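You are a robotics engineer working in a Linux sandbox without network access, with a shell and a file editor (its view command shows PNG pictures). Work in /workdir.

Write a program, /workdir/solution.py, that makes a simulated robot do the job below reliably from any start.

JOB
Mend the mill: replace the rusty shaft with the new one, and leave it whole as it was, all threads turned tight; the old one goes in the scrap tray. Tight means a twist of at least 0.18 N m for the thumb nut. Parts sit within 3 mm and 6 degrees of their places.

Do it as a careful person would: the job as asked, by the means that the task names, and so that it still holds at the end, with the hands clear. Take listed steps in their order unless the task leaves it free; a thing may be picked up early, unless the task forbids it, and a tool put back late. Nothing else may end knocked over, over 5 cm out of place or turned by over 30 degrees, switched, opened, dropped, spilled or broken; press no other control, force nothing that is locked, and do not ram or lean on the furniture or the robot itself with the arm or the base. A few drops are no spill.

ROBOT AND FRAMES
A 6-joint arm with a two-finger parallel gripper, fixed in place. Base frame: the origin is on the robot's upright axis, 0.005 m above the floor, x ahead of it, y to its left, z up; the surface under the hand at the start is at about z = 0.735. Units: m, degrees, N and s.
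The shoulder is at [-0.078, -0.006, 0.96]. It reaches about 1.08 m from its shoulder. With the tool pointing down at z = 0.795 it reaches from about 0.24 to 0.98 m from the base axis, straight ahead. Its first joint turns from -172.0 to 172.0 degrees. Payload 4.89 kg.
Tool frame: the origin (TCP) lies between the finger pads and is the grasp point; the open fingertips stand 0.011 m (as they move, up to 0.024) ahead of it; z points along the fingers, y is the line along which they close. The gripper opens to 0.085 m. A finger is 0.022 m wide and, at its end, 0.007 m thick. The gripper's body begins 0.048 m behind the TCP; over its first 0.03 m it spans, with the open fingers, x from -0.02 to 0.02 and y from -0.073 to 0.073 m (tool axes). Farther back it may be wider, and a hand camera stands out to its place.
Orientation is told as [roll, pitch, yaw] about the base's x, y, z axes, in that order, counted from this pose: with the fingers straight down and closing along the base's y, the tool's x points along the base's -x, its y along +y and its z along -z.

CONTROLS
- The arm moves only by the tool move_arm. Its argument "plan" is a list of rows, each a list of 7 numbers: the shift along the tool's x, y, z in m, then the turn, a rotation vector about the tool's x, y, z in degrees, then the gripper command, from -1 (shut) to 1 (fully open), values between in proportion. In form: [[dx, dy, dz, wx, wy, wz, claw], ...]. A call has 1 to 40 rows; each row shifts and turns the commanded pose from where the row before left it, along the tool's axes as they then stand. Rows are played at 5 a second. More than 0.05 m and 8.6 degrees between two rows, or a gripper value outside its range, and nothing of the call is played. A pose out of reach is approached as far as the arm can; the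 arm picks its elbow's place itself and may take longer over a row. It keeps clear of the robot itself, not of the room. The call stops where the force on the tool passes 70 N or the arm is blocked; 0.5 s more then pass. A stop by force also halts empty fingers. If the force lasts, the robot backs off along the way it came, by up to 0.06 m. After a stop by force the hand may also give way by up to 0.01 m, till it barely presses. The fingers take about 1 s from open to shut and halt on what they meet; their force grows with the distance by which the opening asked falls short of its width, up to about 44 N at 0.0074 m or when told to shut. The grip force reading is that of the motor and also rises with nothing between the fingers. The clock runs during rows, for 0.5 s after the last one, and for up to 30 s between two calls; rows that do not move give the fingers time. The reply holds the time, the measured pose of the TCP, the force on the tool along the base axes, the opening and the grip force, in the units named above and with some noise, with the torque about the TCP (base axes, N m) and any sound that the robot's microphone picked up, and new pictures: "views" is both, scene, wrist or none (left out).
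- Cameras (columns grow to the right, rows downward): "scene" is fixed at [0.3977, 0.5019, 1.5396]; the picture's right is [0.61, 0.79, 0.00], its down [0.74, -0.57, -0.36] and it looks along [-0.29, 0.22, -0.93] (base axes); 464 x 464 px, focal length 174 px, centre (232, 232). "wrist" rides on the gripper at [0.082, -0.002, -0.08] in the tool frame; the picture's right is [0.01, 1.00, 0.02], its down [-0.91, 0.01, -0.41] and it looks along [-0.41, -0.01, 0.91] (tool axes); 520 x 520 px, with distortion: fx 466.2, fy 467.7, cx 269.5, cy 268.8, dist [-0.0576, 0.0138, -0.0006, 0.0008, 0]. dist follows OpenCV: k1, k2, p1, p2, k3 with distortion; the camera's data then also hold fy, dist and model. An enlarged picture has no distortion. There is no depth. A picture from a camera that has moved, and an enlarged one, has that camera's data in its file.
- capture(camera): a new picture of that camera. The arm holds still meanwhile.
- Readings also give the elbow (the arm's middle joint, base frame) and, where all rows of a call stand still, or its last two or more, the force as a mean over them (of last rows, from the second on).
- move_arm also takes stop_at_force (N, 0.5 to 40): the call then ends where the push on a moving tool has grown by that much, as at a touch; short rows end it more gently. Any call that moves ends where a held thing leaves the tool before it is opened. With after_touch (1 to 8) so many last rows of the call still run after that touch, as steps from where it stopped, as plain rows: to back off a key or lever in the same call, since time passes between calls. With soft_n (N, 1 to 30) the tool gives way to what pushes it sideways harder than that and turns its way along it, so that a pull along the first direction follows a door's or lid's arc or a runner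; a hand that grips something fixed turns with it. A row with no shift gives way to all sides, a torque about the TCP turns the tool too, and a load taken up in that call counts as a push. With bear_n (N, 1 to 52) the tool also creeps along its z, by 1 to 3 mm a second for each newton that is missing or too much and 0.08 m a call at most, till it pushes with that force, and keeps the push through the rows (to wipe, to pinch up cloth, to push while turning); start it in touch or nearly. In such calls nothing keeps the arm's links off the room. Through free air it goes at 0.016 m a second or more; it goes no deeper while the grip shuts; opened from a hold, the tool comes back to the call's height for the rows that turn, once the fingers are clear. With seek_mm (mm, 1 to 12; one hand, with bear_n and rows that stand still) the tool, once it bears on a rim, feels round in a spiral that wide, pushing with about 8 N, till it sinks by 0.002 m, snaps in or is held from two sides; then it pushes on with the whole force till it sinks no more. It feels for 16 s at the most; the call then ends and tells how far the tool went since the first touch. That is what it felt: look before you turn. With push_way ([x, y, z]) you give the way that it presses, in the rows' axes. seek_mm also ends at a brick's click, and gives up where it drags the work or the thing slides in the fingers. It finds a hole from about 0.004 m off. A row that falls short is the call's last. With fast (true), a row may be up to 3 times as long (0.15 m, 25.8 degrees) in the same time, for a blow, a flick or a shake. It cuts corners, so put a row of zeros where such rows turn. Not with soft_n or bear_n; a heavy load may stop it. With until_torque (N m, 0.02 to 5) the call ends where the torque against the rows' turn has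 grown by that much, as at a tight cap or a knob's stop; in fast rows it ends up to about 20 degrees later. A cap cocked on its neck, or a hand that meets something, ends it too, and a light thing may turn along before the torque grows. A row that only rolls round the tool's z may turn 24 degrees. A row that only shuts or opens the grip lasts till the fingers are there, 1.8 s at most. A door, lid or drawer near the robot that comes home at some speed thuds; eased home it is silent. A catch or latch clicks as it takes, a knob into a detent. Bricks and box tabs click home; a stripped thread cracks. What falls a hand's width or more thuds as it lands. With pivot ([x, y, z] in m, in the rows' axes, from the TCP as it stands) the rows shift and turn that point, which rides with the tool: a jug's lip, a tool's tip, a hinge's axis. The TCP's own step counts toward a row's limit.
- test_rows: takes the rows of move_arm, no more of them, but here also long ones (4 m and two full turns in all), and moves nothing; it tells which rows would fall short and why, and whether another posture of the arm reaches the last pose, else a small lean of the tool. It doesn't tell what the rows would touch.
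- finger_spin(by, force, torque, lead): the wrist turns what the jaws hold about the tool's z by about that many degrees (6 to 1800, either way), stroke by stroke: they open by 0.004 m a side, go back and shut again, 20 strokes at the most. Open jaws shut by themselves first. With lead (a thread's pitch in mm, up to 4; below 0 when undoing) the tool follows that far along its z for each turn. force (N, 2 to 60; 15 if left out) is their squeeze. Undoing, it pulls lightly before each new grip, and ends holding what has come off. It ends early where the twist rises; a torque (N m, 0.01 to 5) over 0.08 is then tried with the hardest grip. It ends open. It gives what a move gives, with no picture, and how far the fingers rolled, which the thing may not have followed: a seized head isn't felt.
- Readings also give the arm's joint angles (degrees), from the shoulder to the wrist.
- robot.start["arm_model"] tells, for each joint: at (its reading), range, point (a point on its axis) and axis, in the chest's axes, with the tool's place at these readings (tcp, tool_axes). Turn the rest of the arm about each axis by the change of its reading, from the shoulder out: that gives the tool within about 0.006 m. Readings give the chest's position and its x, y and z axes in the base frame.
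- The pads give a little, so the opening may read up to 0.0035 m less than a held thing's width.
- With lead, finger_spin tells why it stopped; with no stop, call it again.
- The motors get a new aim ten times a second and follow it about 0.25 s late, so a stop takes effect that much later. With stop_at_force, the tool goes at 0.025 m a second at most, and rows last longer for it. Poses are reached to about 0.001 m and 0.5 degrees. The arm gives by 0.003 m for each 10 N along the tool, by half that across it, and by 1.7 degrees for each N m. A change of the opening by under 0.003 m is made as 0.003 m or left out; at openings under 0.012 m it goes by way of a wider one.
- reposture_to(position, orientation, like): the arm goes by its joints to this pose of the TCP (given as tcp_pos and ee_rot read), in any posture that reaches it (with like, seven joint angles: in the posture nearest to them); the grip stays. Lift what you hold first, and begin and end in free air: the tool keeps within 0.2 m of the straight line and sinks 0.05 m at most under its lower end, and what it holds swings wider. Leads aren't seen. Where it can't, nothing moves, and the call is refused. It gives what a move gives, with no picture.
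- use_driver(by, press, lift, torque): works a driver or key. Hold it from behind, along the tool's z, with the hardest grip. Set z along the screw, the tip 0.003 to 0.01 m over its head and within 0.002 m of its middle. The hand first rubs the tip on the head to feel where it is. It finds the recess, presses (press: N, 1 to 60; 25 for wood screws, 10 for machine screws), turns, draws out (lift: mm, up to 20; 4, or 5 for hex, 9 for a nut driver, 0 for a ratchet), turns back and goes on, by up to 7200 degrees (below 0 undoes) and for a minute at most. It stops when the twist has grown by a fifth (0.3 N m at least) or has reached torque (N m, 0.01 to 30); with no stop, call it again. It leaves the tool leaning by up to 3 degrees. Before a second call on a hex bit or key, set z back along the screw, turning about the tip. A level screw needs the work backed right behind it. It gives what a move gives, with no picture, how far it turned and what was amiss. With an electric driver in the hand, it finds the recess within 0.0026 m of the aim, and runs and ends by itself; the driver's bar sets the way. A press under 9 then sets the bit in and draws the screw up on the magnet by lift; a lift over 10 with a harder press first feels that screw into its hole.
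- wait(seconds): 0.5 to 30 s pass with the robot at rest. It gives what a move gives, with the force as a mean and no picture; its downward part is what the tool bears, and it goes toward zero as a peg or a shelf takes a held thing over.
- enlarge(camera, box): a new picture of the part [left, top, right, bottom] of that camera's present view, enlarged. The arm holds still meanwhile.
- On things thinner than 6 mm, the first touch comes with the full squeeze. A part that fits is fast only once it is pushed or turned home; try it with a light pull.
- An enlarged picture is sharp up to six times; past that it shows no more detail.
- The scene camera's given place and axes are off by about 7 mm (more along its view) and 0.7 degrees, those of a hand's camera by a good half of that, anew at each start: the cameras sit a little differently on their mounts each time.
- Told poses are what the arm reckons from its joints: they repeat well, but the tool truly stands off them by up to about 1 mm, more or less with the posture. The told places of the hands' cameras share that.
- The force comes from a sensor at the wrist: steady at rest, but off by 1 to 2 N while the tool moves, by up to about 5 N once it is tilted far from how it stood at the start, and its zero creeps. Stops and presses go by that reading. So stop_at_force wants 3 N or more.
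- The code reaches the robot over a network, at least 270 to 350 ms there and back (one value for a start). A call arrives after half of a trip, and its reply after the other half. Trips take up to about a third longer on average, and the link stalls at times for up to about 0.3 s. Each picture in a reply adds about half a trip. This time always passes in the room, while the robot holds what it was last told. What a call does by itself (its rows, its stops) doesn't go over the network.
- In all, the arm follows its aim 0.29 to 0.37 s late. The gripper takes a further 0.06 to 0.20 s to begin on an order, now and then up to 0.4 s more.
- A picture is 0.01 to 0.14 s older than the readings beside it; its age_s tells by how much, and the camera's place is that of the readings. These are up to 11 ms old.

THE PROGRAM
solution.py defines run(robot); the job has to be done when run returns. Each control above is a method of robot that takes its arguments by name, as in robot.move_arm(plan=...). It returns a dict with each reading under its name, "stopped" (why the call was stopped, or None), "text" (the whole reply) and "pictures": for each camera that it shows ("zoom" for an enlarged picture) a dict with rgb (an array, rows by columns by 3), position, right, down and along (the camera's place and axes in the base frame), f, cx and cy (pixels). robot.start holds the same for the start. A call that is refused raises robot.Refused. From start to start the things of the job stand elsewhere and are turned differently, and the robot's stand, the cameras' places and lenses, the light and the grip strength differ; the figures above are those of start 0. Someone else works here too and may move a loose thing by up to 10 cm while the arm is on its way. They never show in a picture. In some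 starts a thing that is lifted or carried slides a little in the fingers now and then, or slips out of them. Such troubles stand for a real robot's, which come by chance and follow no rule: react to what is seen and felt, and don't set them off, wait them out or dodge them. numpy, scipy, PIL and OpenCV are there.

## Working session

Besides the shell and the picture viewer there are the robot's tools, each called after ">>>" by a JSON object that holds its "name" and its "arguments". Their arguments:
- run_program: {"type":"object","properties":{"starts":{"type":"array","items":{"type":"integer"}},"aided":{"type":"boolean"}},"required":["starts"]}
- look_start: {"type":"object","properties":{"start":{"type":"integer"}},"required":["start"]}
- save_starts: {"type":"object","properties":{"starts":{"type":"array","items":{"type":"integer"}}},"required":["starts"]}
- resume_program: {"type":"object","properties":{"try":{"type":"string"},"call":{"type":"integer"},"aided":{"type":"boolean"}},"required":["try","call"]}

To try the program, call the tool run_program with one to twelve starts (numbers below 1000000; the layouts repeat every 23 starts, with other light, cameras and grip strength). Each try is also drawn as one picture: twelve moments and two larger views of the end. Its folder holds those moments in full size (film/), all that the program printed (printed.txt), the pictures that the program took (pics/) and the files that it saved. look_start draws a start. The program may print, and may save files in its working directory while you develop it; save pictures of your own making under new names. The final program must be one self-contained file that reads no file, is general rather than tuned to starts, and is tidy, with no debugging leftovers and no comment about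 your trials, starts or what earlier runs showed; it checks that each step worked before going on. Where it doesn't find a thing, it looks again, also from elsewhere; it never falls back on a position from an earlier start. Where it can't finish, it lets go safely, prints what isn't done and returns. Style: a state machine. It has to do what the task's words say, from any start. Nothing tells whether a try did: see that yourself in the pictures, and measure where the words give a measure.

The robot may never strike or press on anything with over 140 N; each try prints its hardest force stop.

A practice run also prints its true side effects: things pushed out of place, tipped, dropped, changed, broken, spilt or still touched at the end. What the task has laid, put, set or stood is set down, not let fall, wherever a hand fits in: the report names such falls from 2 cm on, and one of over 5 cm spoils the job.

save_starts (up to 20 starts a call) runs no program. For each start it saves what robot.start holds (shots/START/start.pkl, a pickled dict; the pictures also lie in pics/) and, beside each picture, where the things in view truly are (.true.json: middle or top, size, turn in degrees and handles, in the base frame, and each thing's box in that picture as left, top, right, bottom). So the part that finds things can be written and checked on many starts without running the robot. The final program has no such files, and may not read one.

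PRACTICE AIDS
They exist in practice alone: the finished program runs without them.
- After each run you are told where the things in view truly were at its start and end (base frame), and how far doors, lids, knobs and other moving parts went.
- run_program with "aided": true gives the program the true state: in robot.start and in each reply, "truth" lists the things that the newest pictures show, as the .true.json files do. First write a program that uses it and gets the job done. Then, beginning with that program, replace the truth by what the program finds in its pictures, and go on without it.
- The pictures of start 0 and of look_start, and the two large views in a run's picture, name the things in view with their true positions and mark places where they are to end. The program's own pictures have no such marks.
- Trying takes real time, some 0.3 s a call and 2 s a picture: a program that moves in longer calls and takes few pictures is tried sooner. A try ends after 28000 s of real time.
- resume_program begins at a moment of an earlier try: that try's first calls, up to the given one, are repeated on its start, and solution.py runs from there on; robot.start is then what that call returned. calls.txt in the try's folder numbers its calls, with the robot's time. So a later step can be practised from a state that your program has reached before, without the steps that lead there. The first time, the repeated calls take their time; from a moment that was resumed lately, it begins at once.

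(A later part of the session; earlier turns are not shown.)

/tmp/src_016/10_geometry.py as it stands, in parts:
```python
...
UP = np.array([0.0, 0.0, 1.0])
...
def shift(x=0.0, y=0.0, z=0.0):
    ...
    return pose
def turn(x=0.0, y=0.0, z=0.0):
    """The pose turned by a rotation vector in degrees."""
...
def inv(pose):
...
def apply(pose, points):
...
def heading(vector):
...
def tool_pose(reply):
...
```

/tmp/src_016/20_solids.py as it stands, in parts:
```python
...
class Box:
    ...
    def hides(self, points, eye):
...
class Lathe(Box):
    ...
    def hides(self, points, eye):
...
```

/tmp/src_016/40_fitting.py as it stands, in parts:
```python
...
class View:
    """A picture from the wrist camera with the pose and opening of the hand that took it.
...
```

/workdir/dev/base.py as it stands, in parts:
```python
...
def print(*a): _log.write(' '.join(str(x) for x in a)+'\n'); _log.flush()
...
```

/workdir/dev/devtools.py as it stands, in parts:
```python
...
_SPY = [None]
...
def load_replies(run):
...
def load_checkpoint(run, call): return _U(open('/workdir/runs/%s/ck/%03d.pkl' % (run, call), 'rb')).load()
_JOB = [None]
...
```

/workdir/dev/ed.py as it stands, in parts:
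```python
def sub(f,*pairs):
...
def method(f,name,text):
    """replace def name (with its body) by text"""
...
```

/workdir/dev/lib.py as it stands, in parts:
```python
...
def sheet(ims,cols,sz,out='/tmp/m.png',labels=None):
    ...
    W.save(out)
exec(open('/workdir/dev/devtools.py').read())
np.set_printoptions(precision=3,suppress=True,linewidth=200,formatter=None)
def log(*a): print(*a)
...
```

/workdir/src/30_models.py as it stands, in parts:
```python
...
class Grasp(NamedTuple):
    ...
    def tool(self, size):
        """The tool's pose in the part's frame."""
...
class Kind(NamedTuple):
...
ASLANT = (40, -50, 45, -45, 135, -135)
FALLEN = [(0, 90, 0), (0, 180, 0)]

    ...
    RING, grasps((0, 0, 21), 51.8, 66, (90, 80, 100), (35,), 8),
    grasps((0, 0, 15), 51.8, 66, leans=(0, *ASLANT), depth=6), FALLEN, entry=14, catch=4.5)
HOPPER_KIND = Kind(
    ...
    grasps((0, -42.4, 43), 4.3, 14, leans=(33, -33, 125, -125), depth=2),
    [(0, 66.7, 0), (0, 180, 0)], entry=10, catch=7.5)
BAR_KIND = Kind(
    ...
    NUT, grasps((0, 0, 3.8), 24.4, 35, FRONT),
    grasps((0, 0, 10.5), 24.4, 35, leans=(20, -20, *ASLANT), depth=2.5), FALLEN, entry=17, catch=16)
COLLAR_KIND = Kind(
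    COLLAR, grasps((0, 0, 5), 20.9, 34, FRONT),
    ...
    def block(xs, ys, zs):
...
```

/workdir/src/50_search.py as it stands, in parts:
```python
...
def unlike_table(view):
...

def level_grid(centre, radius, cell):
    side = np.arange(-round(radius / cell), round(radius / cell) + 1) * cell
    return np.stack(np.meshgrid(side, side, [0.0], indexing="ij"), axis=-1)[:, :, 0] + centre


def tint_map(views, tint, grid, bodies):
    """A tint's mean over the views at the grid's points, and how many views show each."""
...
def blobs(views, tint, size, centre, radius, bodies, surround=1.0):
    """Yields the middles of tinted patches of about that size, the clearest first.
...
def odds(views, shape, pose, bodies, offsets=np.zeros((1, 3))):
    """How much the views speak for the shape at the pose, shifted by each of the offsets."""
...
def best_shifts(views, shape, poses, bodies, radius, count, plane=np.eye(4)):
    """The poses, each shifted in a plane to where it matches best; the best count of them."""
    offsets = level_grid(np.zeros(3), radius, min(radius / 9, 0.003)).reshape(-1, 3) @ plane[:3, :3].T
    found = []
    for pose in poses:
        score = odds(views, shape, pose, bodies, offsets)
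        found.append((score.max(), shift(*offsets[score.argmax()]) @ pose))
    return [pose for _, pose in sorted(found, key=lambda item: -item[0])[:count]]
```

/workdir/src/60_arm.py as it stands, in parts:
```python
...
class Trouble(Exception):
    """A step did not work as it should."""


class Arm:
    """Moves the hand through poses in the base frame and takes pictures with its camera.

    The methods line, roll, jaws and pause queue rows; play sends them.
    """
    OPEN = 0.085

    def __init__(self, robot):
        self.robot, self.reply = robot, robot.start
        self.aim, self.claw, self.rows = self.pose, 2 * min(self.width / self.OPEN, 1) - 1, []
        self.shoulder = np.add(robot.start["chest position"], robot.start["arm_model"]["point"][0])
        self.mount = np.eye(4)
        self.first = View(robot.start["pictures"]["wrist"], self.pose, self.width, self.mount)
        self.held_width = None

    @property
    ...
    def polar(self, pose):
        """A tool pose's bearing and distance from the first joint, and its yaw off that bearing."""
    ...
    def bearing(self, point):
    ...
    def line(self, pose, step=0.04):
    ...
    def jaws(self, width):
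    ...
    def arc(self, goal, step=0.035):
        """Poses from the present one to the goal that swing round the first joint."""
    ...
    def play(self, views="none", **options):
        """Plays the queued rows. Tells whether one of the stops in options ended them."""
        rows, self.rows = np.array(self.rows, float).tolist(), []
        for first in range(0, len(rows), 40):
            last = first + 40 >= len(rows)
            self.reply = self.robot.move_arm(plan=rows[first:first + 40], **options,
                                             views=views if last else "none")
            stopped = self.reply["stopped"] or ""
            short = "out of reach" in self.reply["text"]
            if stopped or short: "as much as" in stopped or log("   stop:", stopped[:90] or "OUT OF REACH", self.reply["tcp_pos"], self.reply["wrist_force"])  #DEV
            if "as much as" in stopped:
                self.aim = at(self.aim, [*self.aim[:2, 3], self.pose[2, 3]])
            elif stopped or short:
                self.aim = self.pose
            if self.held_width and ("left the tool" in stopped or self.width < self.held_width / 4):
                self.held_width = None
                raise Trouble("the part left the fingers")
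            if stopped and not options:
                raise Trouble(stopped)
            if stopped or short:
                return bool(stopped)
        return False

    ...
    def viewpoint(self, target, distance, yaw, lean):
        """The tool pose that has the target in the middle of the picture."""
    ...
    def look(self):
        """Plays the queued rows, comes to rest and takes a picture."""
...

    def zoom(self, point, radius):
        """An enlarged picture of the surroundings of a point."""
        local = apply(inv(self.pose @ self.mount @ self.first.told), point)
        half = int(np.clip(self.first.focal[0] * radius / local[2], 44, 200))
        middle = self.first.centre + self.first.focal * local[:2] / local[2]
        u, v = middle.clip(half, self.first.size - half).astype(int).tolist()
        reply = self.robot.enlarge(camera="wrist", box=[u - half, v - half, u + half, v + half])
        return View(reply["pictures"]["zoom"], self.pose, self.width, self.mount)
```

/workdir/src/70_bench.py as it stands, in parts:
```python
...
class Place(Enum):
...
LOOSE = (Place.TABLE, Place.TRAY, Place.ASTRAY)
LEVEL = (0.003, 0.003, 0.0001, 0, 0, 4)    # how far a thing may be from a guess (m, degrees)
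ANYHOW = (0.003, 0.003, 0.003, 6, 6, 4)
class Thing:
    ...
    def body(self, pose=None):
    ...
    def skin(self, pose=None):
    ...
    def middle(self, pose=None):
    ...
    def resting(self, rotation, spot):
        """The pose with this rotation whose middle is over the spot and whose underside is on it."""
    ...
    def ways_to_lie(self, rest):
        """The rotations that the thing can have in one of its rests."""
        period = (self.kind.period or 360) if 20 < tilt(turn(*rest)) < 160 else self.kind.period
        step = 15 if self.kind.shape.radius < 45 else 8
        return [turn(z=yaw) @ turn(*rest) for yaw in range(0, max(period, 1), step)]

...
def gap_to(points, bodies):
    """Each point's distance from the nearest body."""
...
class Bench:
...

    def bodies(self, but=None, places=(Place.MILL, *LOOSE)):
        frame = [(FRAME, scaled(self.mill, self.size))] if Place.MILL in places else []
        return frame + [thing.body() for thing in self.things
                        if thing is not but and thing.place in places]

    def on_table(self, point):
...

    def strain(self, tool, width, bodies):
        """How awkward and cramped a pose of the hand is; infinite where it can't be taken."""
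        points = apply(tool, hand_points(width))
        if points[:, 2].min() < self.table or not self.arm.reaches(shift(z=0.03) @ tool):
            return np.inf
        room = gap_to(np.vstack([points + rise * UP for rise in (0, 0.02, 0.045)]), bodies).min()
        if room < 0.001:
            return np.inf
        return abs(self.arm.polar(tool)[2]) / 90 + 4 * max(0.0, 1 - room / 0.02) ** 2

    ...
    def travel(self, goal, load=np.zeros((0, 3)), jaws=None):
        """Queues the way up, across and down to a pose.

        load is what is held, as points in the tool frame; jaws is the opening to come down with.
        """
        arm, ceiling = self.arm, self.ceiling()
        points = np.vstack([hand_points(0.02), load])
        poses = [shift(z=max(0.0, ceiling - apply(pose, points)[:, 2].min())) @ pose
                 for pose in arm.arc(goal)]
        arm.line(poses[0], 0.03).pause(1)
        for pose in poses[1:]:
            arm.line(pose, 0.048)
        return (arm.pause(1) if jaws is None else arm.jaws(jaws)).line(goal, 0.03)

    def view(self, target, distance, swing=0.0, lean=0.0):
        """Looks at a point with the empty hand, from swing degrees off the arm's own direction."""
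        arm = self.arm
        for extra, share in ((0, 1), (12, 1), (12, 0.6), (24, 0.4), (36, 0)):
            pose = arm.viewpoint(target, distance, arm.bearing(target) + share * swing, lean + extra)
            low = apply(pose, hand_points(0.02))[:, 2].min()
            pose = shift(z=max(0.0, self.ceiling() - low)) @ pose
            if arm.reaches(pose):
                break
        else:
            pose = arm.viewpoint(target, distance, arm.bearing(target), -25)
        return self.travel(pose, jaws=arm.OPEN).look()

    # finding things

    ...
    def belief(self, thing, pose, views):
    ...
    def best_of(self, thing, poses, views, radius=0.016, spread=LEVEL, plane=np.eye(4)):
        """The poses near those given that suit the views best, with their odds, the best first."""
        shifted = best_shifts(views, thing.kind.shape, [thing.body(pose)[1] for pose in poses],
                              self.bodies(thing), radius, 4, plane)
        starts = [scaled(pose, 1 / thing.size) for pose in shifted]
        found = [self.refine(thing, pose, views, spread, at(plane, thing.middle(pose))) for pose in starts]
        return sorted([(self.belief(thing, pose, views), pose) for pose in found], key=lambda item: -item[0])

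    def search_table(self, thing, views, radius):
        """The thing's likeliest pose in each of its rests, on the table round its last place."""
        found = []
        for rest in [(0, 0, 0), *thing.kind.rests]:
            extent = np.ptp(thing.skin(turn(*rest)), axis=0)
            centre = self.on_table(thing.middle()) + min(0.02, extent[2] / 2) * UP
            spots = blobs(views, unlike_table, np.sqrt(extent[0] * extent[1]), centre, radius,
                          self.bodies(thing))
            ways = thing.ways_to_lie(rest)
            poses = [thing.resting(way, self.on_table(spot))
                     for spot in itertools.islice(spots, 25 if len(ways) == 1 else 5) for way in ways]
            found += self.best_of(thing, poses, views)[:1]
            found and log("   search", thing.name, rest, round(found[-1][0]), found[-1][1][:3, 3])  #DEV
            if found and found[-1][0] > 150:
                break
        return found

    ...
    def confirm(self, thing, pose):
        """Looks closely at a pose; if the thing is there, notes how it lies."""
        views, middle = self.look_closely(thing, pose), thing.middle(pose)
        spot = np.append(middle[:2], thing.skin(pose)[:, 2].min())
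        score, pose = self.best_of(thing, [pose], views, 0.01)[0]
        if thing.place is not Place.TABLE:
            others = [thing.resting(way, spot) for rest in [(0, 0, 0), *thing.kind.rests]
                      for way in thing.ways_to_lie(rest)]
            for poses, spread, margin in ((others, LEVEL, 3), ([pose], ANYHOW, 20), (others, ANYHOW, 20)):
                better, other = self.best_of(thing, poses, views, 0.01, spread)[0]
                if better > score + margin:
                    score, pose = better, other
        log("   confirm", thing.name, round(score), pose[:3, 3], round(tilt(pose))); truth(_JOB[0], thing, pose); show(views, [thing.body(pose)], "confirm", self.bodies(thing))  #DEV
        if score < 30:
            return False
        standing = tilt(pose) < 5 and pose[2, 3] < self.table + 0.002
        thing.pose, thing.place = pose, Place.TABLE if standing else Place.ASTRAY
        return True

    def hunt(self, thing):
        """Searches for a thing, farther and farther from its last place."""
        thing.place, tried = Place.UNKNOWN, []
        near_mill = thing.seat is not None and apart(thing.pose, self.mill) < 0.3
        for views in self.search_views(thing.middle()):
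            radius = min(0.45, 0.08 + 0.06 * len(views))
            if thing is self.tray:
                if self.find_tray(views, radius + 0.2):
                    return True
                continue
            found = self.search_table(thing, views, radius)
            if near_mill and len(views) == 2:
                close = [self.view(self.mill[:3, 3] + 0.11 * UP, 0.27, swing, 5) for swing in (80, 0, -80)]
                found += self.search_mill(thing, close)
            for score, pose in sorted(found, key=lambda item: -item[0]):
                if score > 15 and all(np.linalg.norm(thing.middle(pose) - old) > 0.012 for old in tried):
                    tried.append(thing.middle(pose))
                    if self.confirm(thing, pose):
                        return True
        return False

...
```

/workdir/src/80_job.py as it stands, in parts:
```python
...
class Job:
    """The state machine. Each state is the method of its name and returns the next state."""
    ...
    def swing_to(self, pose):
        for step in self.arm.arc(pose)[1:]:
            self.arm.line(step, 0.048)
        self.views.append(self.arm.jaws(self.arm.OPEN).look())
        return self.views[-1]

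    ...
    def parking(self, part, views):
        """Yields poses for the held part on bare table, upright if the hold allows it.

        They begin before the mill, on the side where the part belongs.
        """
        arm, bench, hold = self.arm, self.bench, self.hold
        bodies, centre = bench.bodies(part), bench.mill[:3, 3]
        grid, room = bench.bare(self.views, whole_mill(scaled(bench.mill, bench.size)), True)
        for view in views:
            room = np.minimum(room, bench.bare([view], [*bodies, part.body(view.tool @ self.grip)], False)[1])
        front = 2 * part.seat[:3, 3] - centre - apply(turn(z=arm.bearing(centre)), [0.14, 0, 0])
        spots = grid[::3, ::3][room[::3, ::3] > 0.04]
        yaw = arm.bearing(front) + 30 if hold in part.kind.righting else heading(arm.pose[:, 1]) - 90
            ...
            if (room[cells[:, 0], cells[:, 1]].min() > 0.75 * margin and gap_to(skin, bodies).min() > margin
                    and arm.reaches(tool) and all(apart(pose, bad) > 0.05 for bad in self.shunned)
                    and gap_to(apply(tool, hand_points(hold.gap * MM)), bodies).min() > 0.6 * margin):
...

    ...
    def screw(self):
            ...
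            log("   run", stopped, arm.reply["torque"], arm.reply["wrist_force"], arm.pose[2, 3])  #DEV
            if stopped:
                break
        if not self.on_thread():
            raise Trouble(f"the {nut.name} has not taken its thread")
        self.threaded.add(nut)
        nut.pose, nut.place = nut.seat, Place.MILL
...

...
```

View /tmp/m.png

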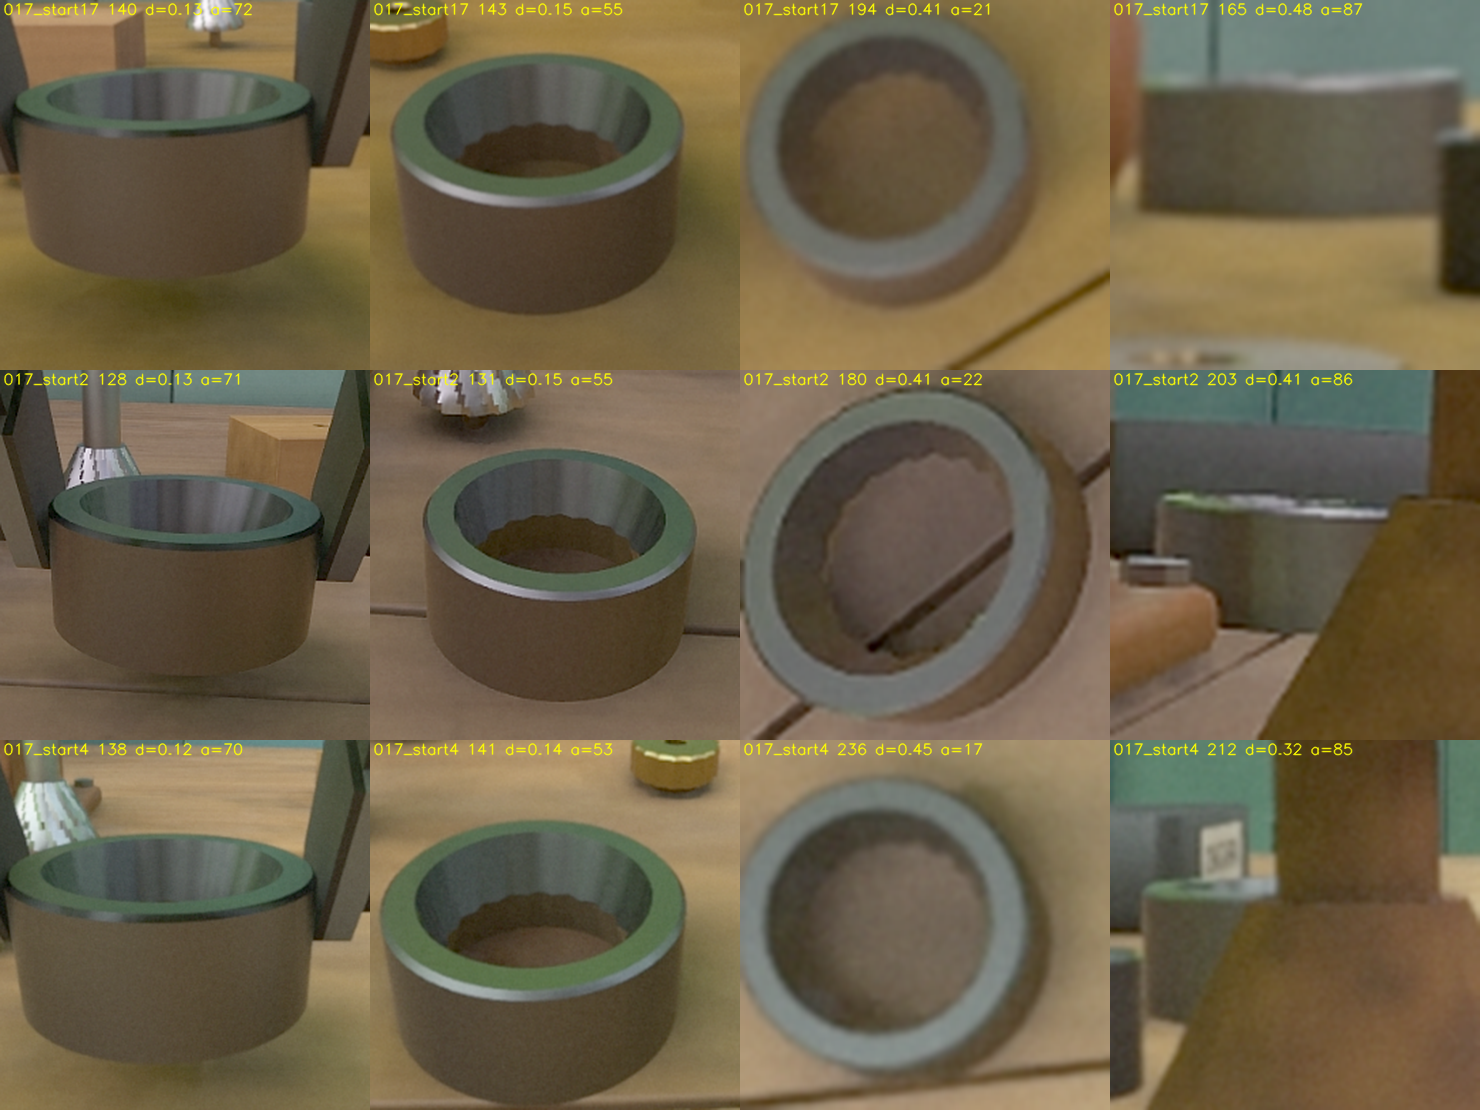

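```bash
cd /workdir && cat > /tmp/e.py <<'E'
import sys; sys.path.insert(0,'/workdir/dev'); sys.dont_write_bytecode=True
from ed import *
sub('60','''    """A step did not work as it should."""
''','''    """A step did not work as it should."""


class OutOfReach(Trouble):
    """The arm fell short of a pose."""
''',
'''    OPEN = 0.085
''','''    OPEN = 0.085
    UPPER_ARM, FOREARM, WRIST_OFFSET, WRIST, HAND = 0.425, 0.392, 0.134, 0.1, 0.242
''',
'''            if stopped or short:
                return bool(stopped)
''','''            if stopped:
                return True
            if short:
                raise OutOfReach("a pose is out of reach")
''',
'''    def zoom(self, point, radius):''','''    def glance(self):
        """Like look, but content with as far as the arm gets."""
        try:
            return self.look()
        except OutOfReach:
            return self.look()

    def zoom(self, point, radius):''')
method('60','reaches','''    def posture(self, pose):
        """For a tool pose, how far the upper arm leans forward, and how much the arm is stretched."""
        wrist = apply(pose, [0, 0, -self.HAND]) - self.shoulder
        aside = np.degrees(np.arcsin(min(1.0, self.WRIST_OFFSET / np.hypot(*wrist[:2]))))
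        out = turn(z=heading(wrist) - aside)[:3, 0]
        link = np.array([-pose[2, 2], pose[:3, 2] @ out])
        end = np.array([wrist @ out, wrist[2]]) - self.WRIST * link / np.linalg.norm(link)
        span = np.linalg.norm(end)
        cosine = (self.UPPER_ARM ** 2 + span ** 2 - self.FOREARM ** 2) / (2 * self.UPPER_ARM * span)
        lean = np.degrees(np.arctan2(*end) - np.arccos(min(1.0, cosine)))
        return lean, span / (self.UPPER_ARM + self.FOREARM)

    def reaches(self, pose):
        lean, stretch = self.posture(pose)
        return lean > -10 and stretch < 0.985 and abs(self.polar(pose)[2]) < 165 and pose[2, 2] < -0.4

    def clear_of_body(self, pose):
        """The pose, moved outwards if the upper arm would meet the robot's body."""
        step = shift(*apply(turn(z=self.polar(pose)[0]), [0.005, 0, 0]))
        while self.posture(pose)[0] < -11:
            pose = step @ pose
        return pose
''')
sub('70','''        poses = [shift(z=max(0.0, ceiling - apply(pose, points)[:, 2].min())) @ pose
                 for pose in arm.arc(goal)]
''','''        poses = [arm.clear_of_body(shift(z=max(0.0, ceiling - apply(pose, points)[:, 2].min())) @ pose)
                 for pose in arm.arc(goal)]
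''',
'''        if points[:, 2].min() < self.table or not self.arm.reaches(shift(z=0.03) @ tool):
''','''        if points[:, 2].min() < self.table or not self.can_go_down(tool):
''',
'''    def strain(self, tool, width, bodies):''','''    def can_go_down(self, tool):
        """Whether the arm can bring the hand straight down to a pose."""
        rise = max(0.03, self.table + 0.2 - tool[2, 3])
        return self.arm.reaches(tool) and self.arm.reaches(shift(z=rise) @ tool)

    def strain(self, tool, width, bodies):''',
'''        for extra, share in ((0, 1), (12, 1), (12, 0.6), (24, 0.4), (36, 0)):
''','''        options = itertools.product(range(-48, 49, 12), (1, 0.6, 0))
        for extra, share in sorted(options, key=lambda option: abs(option[0]) - 45 * option[1]):
''',
'''        else:
            pose = arm.viewpoint(target, distance, arm.bearing(target), -25)
        return self.travel(pose, jaws=arm.OPEN).look()
''','''        return self.travel(pose, jaws=arm.OPEN).glance()
''',
'''    def bodies(self, but=None, places=(Place.MILL, *LOOSE)):''','''    def bodies(self, but=None, places=(Place.MILL, *LOOSE)):''',
'''            found += self.best_of(thing, poses, views)[:1]
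''','''            found += self.best_of(thing, poses, views, max(0.016, 0.33 * extent[:2].max()))[:1]
''',
'''((others, LEVEL, 3), ([pose], ANYHOW, 20), (others, ANYHOW, 20)):
                better, other = self.best_of(thing, poses, views, 0.01, spread)[0]
                if better > score + margin:
''','''((others, LEVEL), ([pose], ANYHOW), (others, ANYHOW)):
                better, other = self.best_of(thing, poses, views, 0.01, spread)[0]
                if better > score + 8 + 0.15 * abs(score):
''','for poses, spread, margin in','for poses, spread in')
sub('30','''FALLEN = [(0, 90, 0), (0, 180, 0)]''','''ON_SIDE, UPSIDE_DOWN = (0, 90, 0), (0, 180, 0)''',
'depth=6), FALLEN, entry=14','depth=6), [ON_SIDE], entry=14',
'depth=2.5), FALLEN, entry=17, catch=16)','depth=2.5),\n    [ON_SIDE, UPSIDE_DOWN], entry=17, catch=16)',
'depth=2.5), FALLEN,\n','depth=2.5), [ON_SIDE],\n',
'[(0, 66.7, 0), (0, 180, 0)]','[(0, 66.7, 0), UPSIDE_DOWN]')
sub('80','''            self.arm.line(step, 0.048)
        self.views.append(self.arm.jaws(self.arm.OPEN).look())''','''            self.arm.line(self.arm.clear_of_body(step), 0.048)
        self.views.append(self.arm.jaws(self.arm.OPEN).glance())''',
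'and arm.reaches(tool) and','and bench.can_go_down(tool) and')
E
python3 /tmp/e.py; cat dev/ed.py; cat > /tmp/t1.py <<'E'
import sys; sys.dont_write_bytecode=True
exec(open('/workdir/dev/lib.py').read())
R=load_replies('017_start4')
class S: calls=0; truth=None
_SPY[0]=S
st,d=load_checkpoint('017_start4',220)
b=d['bench']; arm=d['arm']
err=[]
for r in R:
    if 'joint angles' in r:
        l,s=arm.posture(tool_pose(r)); err.append((l-r['joint angles'][1],s))
err=np.array(err); print(err.min(0),err.max(0))
V=lambda i: View(R[i]['pictures']['wrist'],tool_pose(R[i]),R[i]['gripper_width'],arm.mount)
p=b.parts[0]; p.place=Place.UNKNOWN
t=time.time(); b.search_table(p,[V(225),V(226)],0.2); print(time.time()-t)
print([t for t in R[225]['truth'] if 'rusty' in t['name']])
for c in (150,166,182):
    v=V(c); p.pose=v.tool@d['grip']
    for sh in ((0,0),(0.02,0),(0,0.02),(0.05,0),(-0.05,0),(0,0.06),(.1,0),(-.1,0)):
        po=b.tray.pose@shift(*sh)
        print(c,sh,[round(odds([v],*b.tray.body(po),b.bodies(b.tray)+x,level_grid(np.zeros(3),.003,.001).reshape(-1,3)).max()) for x in ([],[p.body()])],end=' | ')
    print()
E
python3 /tmp/t1.py
```

```text
def sub(f,*pairs):
    import glob
    f=glob.glob(f'/workdir/src/{f}*')[0] if not f.startswith('/') else f
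    s=open(f).read()
    for a,b in zip(pairs[::2],pairs[1::2]):
        assert s.count(a)==1,(s.count(a),a)
        s=s.replace(a,b)
    open(f,'w').write(s)
def method(f,name,text):
    """replace def name (with its body) by text"""
    import glob,re
    f=glob.glob(f'/workdir/src/{f}*')[0]; L=open(f).read().split('\n')
    idx=[i for i,l in enumerate(L) if re.match(r'\s*def '+name+r'\(',l)]; assert len(idx)==1,(name,idx)
    i=idx[0]; ind=len(L[i])-len(L[i].lstrip()); j=i+1
    while j<len(L) and (not L[j].strip() or len(L[j])-len(L[j].lstrip())>ind): j+=1
    while not L[j-1].strip(): j-=1
    if text: L[i:j]=text.strip('\n').split('\n')
    else: del L[i:j+1+(ind==0)]
    open(f,'w').write('\n'.join(L))
[-0.098  0.294] [0.063 0.908]
   search rusty shaft (0, 0, 0) -7 [0.416 0.595 0.746]
   search rusty shaft (0, 97.5, 0) -39 [0.171 0.567 0.766]
4.743730306625366
[{'name': 'rusty shaft', 'centre': [0.241, 0.394, 0.759], 'size': [0.037, 0.037, 0.117], 'yaw': -146.0, 'tilt': 98, 'foot_top_z': [0.732, 0.785]}]
150 (0, 0) [8, 15] | 150 (0.02, 0) [-12, 3] | 150 (0, 0.02) [-23, -15] | 150 (0.05, 0) [0, 5] | 150 (-0.05, 0) [-9, -4] | 150 (0, 0.06) [-18, -16] | 150 (0.1, 0) [-51, -46] | 150 (-0.1, 0) [-12, -1] | 
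166 (0, 0) [6, 16] | 166 (0.02, 0) [-10, 5] | 166 (0, 0.02) [-25, -16] | 166 (0.05, 0) [1, 7] | 166 (-0.05, 0) [-4, 2] | 166 (0, 0.06) [-11, -8] | 166 (0.1, 0) [-55, -43] | 166 (-0.1, 0) [-10, 0] | 
182 (0, 0) [8, 17] | 182 (0.02, 0) [-11, 5] | 182 (0, 0.02) [-23, -14] | 182 (0.05, 0) [2, 7] | 182 (-0.05, 0) [-17, -11] | 182 (0, 0.06) [-10, -4] | 182 (0.1, 0) [-55, -45] | 182 (-0.1, 0) [-10, -1] | 
```

```bash
cd /workdir && cat >> dev/lib.py <<'E'
def world(run,call):
    class S: calls=0; truth=None
    _SPY[0]=S; R=load_replies(run); st,d=load_checkpoint(run,call)
    job=Job.__new__(Job); job.__dict__.update(d); _JOB[0]=job
    V=lambda i: View(R[i]['pictures'].get('wrist') or R[i]['pictures']['zoom'],tool_pose(R[i]),R[i]['gripper_width'],job.arm.mount)
    return job,job.bench,R,V
E
cat > /tmp/t1.py <<'E'
import sys; sys.dont_write_bytecode=True
exec(open('/workdir/dev/lib.py').read())
job,b,R,V=world('017_start4',220)
p=b.parts[0]; p.place=Place.UNKNOWN
vs=[V(225),V(226)]
c=b.on_table(p.middle())+0.02*UP
print(list(itertools.islice(blobs(vs,unlike_table,0.066,c,0.2,b.bodies(p)),10)))
g=level_grid(c,0.2,0.002)
lv,_=tint_map(vs,unlike_table,g,b.bodies(p))
sheet([(255*unlike_table(v)[::-1,::-1]).astype(np.uint8) for v in vs]+[(255*lv).astype(np.uint8)],3,480)
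E
python3 /tmp/t1.py
```

```text
[array([-0.002,  0.461,  0.766]), array([0.204, 0.535, 0.766]), array([0.006, 0.428, 0.766]), array([0.229, 0.51 , 0.766]), array([0.105, 0.321, 0.766]), array([0.08 , 0.345, 0.766]), array([0.394, 0.585, 0.766]), array([0.13 , 0.296, 0.766]), array([0.064, 0.378, 0.766]), array([0.039, 0.411, 0.766])]
```

View /tmp/m.png

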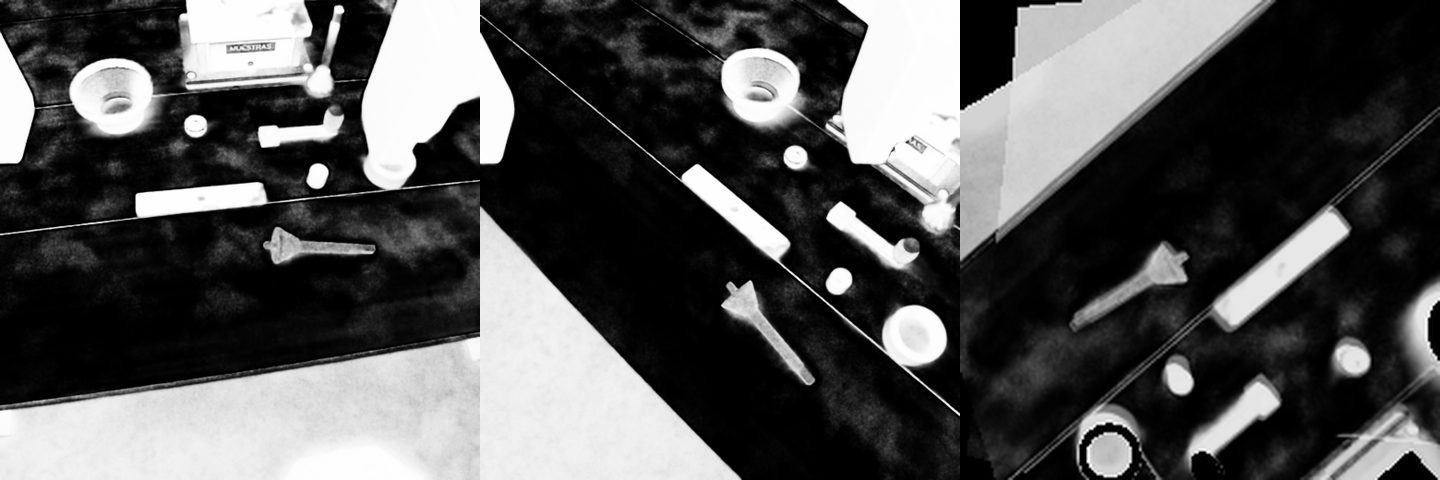

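```bash
cd /workdir && cat > /tmp/e.py <<'E'
import sys; sys.path.insert(0,'/workdir/dev'); sys.dont_write_bytecode=True
from ed import *
method('70','search_table','''    def matching_patches(self, thing, rest, views, radius):
        """Poses on the table at which the thing's footprint best covers something unknown."""
        bodies, found = self.bodies(thing), []
        grid = level_grid(self.on_table(thing.middle()), radius, 0.004)
        height = min(0.02, np.ptp(thing.skin(turn(*rest))[:, 2]) * 0.4)
        level, _ = tint_map(views, unlike_table, grid + height * UP, bodies)
        level *= gap_to(grid.reshape(-1, 3), bodies).reshape(level.shape) > 0.007
        patch = level_grid(np.zeros(3), 0.088, 0.004)
        for way in thing.ways_to_lie(rest):
            shape, pose = thing.body(thing.resting(way, 0.002 * UP))
            foot = shape.hides(apply(inv(pose), patch.reshape(-1, 3)), apply(inv(pose), 5 * UP))
            foot = ndimage.binary_fill_holes(foot.reshape(patch.shape[:2]))
            rim = ndimage.binary_dilation(foot, iterations=4) & ~ndimage.binary_dilation(foot)
            match = cv2.filter2D(level, -1, foot / foot.sum() - rim / rim.sum())
            peaks = (match == ndimage.maximum_filter(match, 9)) & (match > 0.02)
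            found += [(score, way, spot) for score, spot in zip(match[peaks], grid[peaks])]
        return [thing.resting(way, spot) for _, way, spot in best_first(found)[:30]]

    def search_table(self, thing, views, radius):
        """The thing's likeliest pose in each of its rests, on the table round its last place."""
        found = []
        for rest in [(0, 0, 0), *thing.kind.rests]:
            found += self.best_of(thing, self.matching_patches(thing, rest, views, radius), views)[:1]
            found and log("   search", thing.name, rest, round(found[-1][0]), found[-1][1][:3, 3])  #DEV
            if found and found[-1][0] > 150:
                break
        return best_first(found)
''')
sub('70','''        return sorted([(self.belief(thing, pose, views), pose) for pose in found], key=lambda item: -item[0])''','''        return best_first((self.belief(thing, pose, views), pose) for pose in found)''',
'''in sorted(found, key=lambda item: -item[0]):''','''in best_first(found):''',
'step = 15 if self.kind.shape.radius < 45 else 8','step = 15 if self.kind.shape.radius < 45 else 6')
sub('50','''sorted(found, key=lambda item: -item[0])[:count]''','best_first(found)[:count]',
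'''def level_grid(''','''def best_first(scored):
    return sorted(scored, key=lambda item: -item[0])


def level_grid(''')
E
python3 /tmp/e.py; cat > /tmp/t1.py <<'E'
import sys; sys.dont_write_bytecode=True
exec(open('/workdir/dev/lib.py').read())
job,b,R,V=world('017_start4',220)
vs=[V(225),V(226)]
for p in b.things:
    if p is b.tray: continue
    pl=p.place; p.place=Place.UNKNOWN; print(p.name,p.pose[:3,3])
    t=time.time(); b.search_table(p,vs,0.2); print('t',round(time.time()-t,1)); p.place=pl if p is not b.parts[0] else p.place
for run in ('017_start4','017_start1','017_start2','017_start17'):
    c=int(sorted(os.listdir(f'runs/{run}/ck'))[2][:3]); job,b,R,V=world(run,c)
    for p in (b.new_shaft,b.block):
        print(run,p.name,p.place,p.pose[:3,3]); 
    b.block.place=Place.UNKNOWN
    for p in (b.new_shaft,b.block):
        po=p.pose; p.pose=b.mill; t=time.time(); b.search_table(p,job.views,0.4); p.pose=po; print('t',round(time.time()-t,1))
E
python3 /tmp/t1.py
```

```text
rusty shaft [0.196 0.453 0.745]
   search rusty shaft (0, 0, 0) -16 [0.211 0.24  0.746]
   search rusty shaft (0, 97.5, 0) 161 [0.207 0.442 0.766]
t 1.0
ring burr [0.375 0.377 0.747]
   search ring burr (0, 0, 0) 213 [0.375 0.377 0.746]
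t 0.3
hopper [0.271 0.677 0.746]
   search hopper (0, 0, 0) 442 [0.27  0.677 0.746]
t 0.7
bridge bar [0.225 0.527 0.747]
   search bridge bar (0, 0, 0) 264 [0.225 0.527 0.746]
t 0.4
left nut [0.3   0.587 0.746]
   search left nut (0, 0, 0) 155 [0.3   0.587 0.746]
t 0.3
right nut [0.466 0.407 0.746]
   search right nut (0, 0, 0) 132 [0.3   0.587 0.746]
   search right nut (0, 90, 0) 18 [0.665 0.469 0.759]
   search right nut (0, 180, 0) 85 [0.337 0.511 0.76 ]
t 0.8
collar [0.316 0.437 0.747]
   search collar (0, 0, 0) 190 [0.316 0.437 0.746]
t 0.3
crank [0.336 0.51  0.747]
   search crank (0, 0, 0) 177 [0.336 0.51  0.746]
t 0.6
new shaft [0.441 0.498 0.746]
   search new shaft (0, 0, 0) 59 [0.441 0.498 0.746]
   search new shaft (0, 97.5, 0) 60 [0.42  0.488 0.766]
t 0.8
wooden block [0.45  0.617 0.746]
   search wooden block (0, 0, 0) 11 [0.669 0.479 0.746]
   search wooden block (90, 0, 0) 30 [0.447 0.804 0.78 ]
t 0.5
017_start4 new shaft Place.TABLE [0.441 0.498 0.746]
017_start4 wooden block Place.UNKNOWN [0.45  0.617 0.746]
   search new shaft (0, 0, 0) 397 [0.441 0.498 0.746]
t 1.7
   search wooden block (0, 0, 0) -29 [0.864 0.859 0.746]
   search wooden block (90, 0, 0) 31 [0.497 0.745 0.78 ]
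t 2.6
017_start1 new shaft Place.TABLE [0.767 0.22  0.733]
017_start1 wooden block Place.TABLE [0.753 0.05  0.733]
   search new shaft (0, 0, 0) -9 [ 0.879 -0.177  0.733]
   search new shaft (0, 97.5, 0) -6 [ 0.683 -0.099  0.753]
t 3.1
   search wooden block (0, 0, 0) -58 [0.86  0.424 0.733]
   search wooden block (90, 0, 0) 131 [0.829 0.423 0.768]
t 3.0
017_start2 new shaft Place.TABLE [0.436 0.634 0.747]
017_start2 wooden block Place.TABLE [0.565 0.647 0.747]
   search new shaft (0, 0, 0) 379 [0.436 0.634 0.747]
t 1.4
   search wooden block (0, 0, 0) 258 [0.565 0.647 0.747]
t 1.0
017_start17 new shaft Place.TABLE [0.662 0.617 0.748]
017_start17 wooden block Place.TABLE [0.547 0.618 0.748]
   search new shaft (0, 0, 0) 345 [0.665 0.62  0.748]
t 2.0
   search wooden block (0, 0, 0) 700 [0.547 0.618 0.748]
t 1.5
```

```bash
cd /workdir && head -22 runs/017_start1/log.txt | cut -c1-170; cat dev/layouts.py; python3 dev/layouts.py | cut -c1-220
```

```text
FIND_MILL  t 0 call 0
   mill odds -151
   mill odds 476
   mill 0.78 [0.6888 0.2375 0.7327] -93.91 k 0.02619 mount [-6.1 -0.2 2.3] [-0.3 0.0 0.6] moved [-2.9 4.7 -2.9]
SURVEY  t 41.4 call 10
   tray 269 (array([0.6165, -0.0724, 0.7327]), 102.6989807788799, array([0.9670, 0.9343, 1.1125]))
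   search new shaft (0, 0, 0) 270 [0.7672 0.2203 0.7326]
   search wooden block (0, 0, 0) 505 [0.7527 0.0496 0.7327]
CHOOSE  t 41.4 call 10
LOCATE crank t 41.4 call 10
GRASP crank t 41.4 call 10
   plan 1.13 ((0, 0, 2.8), 21.6, 36, 180, 0, 0.0) rel yaw 65
   seen 79 75 [-0.4 -0.3 -0.1] [0.0 0.0 -0.0]
      T mill crank true-est(mill axes) [0.3, 0.3, 0.5] yaw -94 -93.9 tilt 3 2.8 [0.897, 0.946]
   trim [-0.0 -0.9 -0.1] [0.1 -0.1 0.0]
LIFT crank t 65.4 call 14
   gripped 0.0219 [-0.1 -0.6 -0.2]
      T mill crank true-est(mill axes) [0.2, -0.2, 0.7] yaw -94 -94 tilt 3 2.8 [0.897, 0.946]
   grip 60 gain 0 px 2.9 [-0.1 -0.5 0.3] [0.6 0.3 -0.2] w 0.0219 
      T mill crank true-est(mill axes) [0.0, 0.2, 0.3] yaw -94 -94 tilt 3 3 [0.919, 0.969]
PARK crank t 71.4 call 17
   spot [0.5413 0.2303 0.7325]
import json,numpy as np
for s in range(20):
    th={}
    for c in ('scene','wrist'):
        for t in json.load(open(f'shots/{s}/pics/000_{c}.true.json'))['things']: th.setdefault(t['name'],t)
    if s==0:
        for t in th.values(): print(t)
    h=th.get('brass hopper')
    if not h: print(s,list(th)); continue
    m=np.array(h['centre'][:2]); a=np.radians(h['yaw']); R=np.array([[np.cos(a),np.sin(a)],[-np.sin(a),np.cos(a)]])
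    o=f"{s:2d} mill {m} r{np.hypot(m[0]-.06,m[1]):.2f} b{np.degrees(np.arctan2(m[1],m[0]-.06)):.0f} F{h['yaw']+90} |"
    for n,t in th.items():
        if any(k in n for k in ('new','tray','block','leaflet')) and 'centre' in t:
            p=R@(np.array(t['centre'][:2])-m); o+=f" {n.split()[-1][:5]} ({p[0]:.2f},{p[1]:.2f}) y{t['yaw']-h['yaw']:.0f} t{t.get('tilt')} z{t['foot_top_z'][0]-h['foot_top_z'][0]+.089:.3f}|"
    print(o)
{'name': 'new shaft', 'centre': [0.465, 0.733, 0.794], 'size': [0.037, 0.037, 0.118], 'yaw': -84.0, 'tilt': 0, 'foot_top_z': [0.735, 0.853], 'box': [280, 272, 293, 281]}
{'name': 'ring burr', 'centre': [0.242, 0.732, 0.82], 'size': [0.053, 0.053, 0.023], 'yaw': -38.0, 'tilt': 0, 'foot_top_z': [0.809, 0.832]}
{'name': 'brass hopper', 'centre': [0.242, 0.732, 0.848], 'size': [0.09, 0.087, 0.047], 'yaw': -38.0, 'tilt': 0, 'foot_top_z': [0.824, 0.871], 'box': [242, 219, 265, 239]}
{'name': 'bridge bar', 'centre': [0.242, 0.732, 0.876], 'size': [0.136, 0.023, 0.009], 'yaw': -38.0, 'tilt': 0, 'foot_top_z': [0.871, 0.88], 'box': [250, 212, 256, 244]}
{'name': 'mill crank', 'centre': [0.273, 0.708, 0.92], 'size': [0.095, 0.023, 0.044], 'yaw': -38.0, 'tilt': 3, 'foot_top_z': [0.896, 0.944], 'box': [252, 222, 260, 245]}
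{'name': 'thumb nut', 'centre': [0.198, 0.766, 0.887], 'size': [0.025, 0.024, 0.014], 'yaw': 176.0, 'tilt': 0, 'foot_top_z': [0.88, 0.894], 'box': [250, 211, 257, 217]}
{'name': 'rusty shaft', 'centre': [0.242, 0.732, 0.856], 'size': [0.037, 0.037, 0.118], 'yaw': -38.0, 'tilt': 1, 'foot_top_z': [0.797, 0.915]}
{'name': 'scrap tray', 'top': [0.47, 0.51, 0.738], 'size': [0.154, 0.102], 'yaw': -23.0}
 0 mill [0.242 0.732] r0.75 b76 F52.0 | shaft (0.18,0.14) y-46 t0 z0.000|
 1 mill [0.688 0.238] r0.67 b21 F-4.0 |
 2 mill [0.339 0.707] r0.76 b68 F46.0 | shaft (0.12,0.01) y-22 t0 z0.002|
 3 mill [0.391 0.717] r0.79 b65 F52.0 | shaft (0.26,0.08) y-112 t0 z0.001|
 4 mill [0.451 0.616] r0.73 b58 F41.0 | shaft (0.08,-0.08) y179 t0 z0.001| block (0.26,0.08) y23 t0 z0.001|
 5 mill [0.268 0.738] r0.77 b74 F48.0 | shaft (0.19,-0.01) y-11 t0 z-0.003|
 6 mill [0.416 0.572] r0.67 b58 F41.0 | shaft (0.18,0.08) y175 t0 z0.002| block (0.14,0.03) y-7 t0 z0.002|
 7 mill [0.481 0.671] r0.79 b58 F42.0 | shaft (0.12,-0.01) y-110 t0 z-0.002|
 8 mill [0.381 0.74 ] r0.81 b67 F48.0 | shaft (0.11,-0.14) y94 t0 z-0.002|
 9 mill [0.35  0.762] r0.82 b69 F46.0 | shaft (0.15,-0.04) y-73 t0 z-0.003|
10 mill [0.382 0.662] r0.74 b64 F50.0 | shaft (0.17,0.13) y69 t0 z0.003| block (0.18,0.04) y18 t0 z0.003|
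11 mill [0.376 0.621] r0.70 b63 F39.0 | shaft (-0.10,0.08) y-57 t0 z0.002|
12 mill [0.541 0.692] r0.84 b55 F39.0 | shaft (0.04,0.12) y207 t0 z-0.001|
13 mill [0.309 0.636] r0.68 b69 F46.0 | shaft (-0.00,0.09) y50 t0 z0.003|
14 mill [0.462 0.582] r0.71 b55 F40.0 | shaft (0.11,0.08) y-111 t0 z0.003|
15 mill [0.449 0.701] r0.80 b61 F48.0 | shaft (0.16,0.09) y19 t0 z0.002|
16 mill [0.421 0.584] r0.69 b58 F45.0 | shaft (0.11,0.14) y-83 t0 z0.001|
17 mill [0.423 0.711] r0.80 b63 F42.0 | shaft (0.23,0.12) y161 t0 z0.004| block (0.15,0.03) y-10 t0 z0.004|
18 mill [0.369 0.575] r0.65 b62 F44.0 | shaft (0.12,0.06) y116 t0 z0.002|
19 mill [0.344 0.743] r0.80 b69 F47.0 | shaft (-0.03,0.11) y72 t0 z0.004|
```

```bash
cd /workdir && cat > /tmp/t2.py <<'E'
import sys; sys.dont_write_bytecode=True
exec(open('/workdir/dev/lib.py').read())
ims=[]
for run in ('017_start1','017_start4'):
    c=int(sorted(os.listdir(f'runs/{run}/ck'))[2][:3]); job,b,R,V=world(run,c)
    b.block.place=Place.UNKNOWN; p=b.new_shaft
    g=level_grid(b.mill[:3,3],0.4,0.004)
    for h in (0.012,0.02,0.06):
        lv,_=tint_map(job.views,unlike_table,g+h*UP,b.bodies(p))
        lv*=gap_to(g.reshape(-1,3),b.bodies(p)).reshape(lv.shape)>0.007
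        im=cv2.cvtColor((255*lv).astype(np.uint8),cv2.COLOR_GRAY2RGB)
        q=(p.pose[:2,3]-g[0,0,:2])/0.004; cv2.circle(im,(int(q[1]),int(q[0])),10,(255,0,0))
        ims.append(im)
sheet(ims,3,480)
E
python3 /tmp/t2.py
```

```text
(no output)
```

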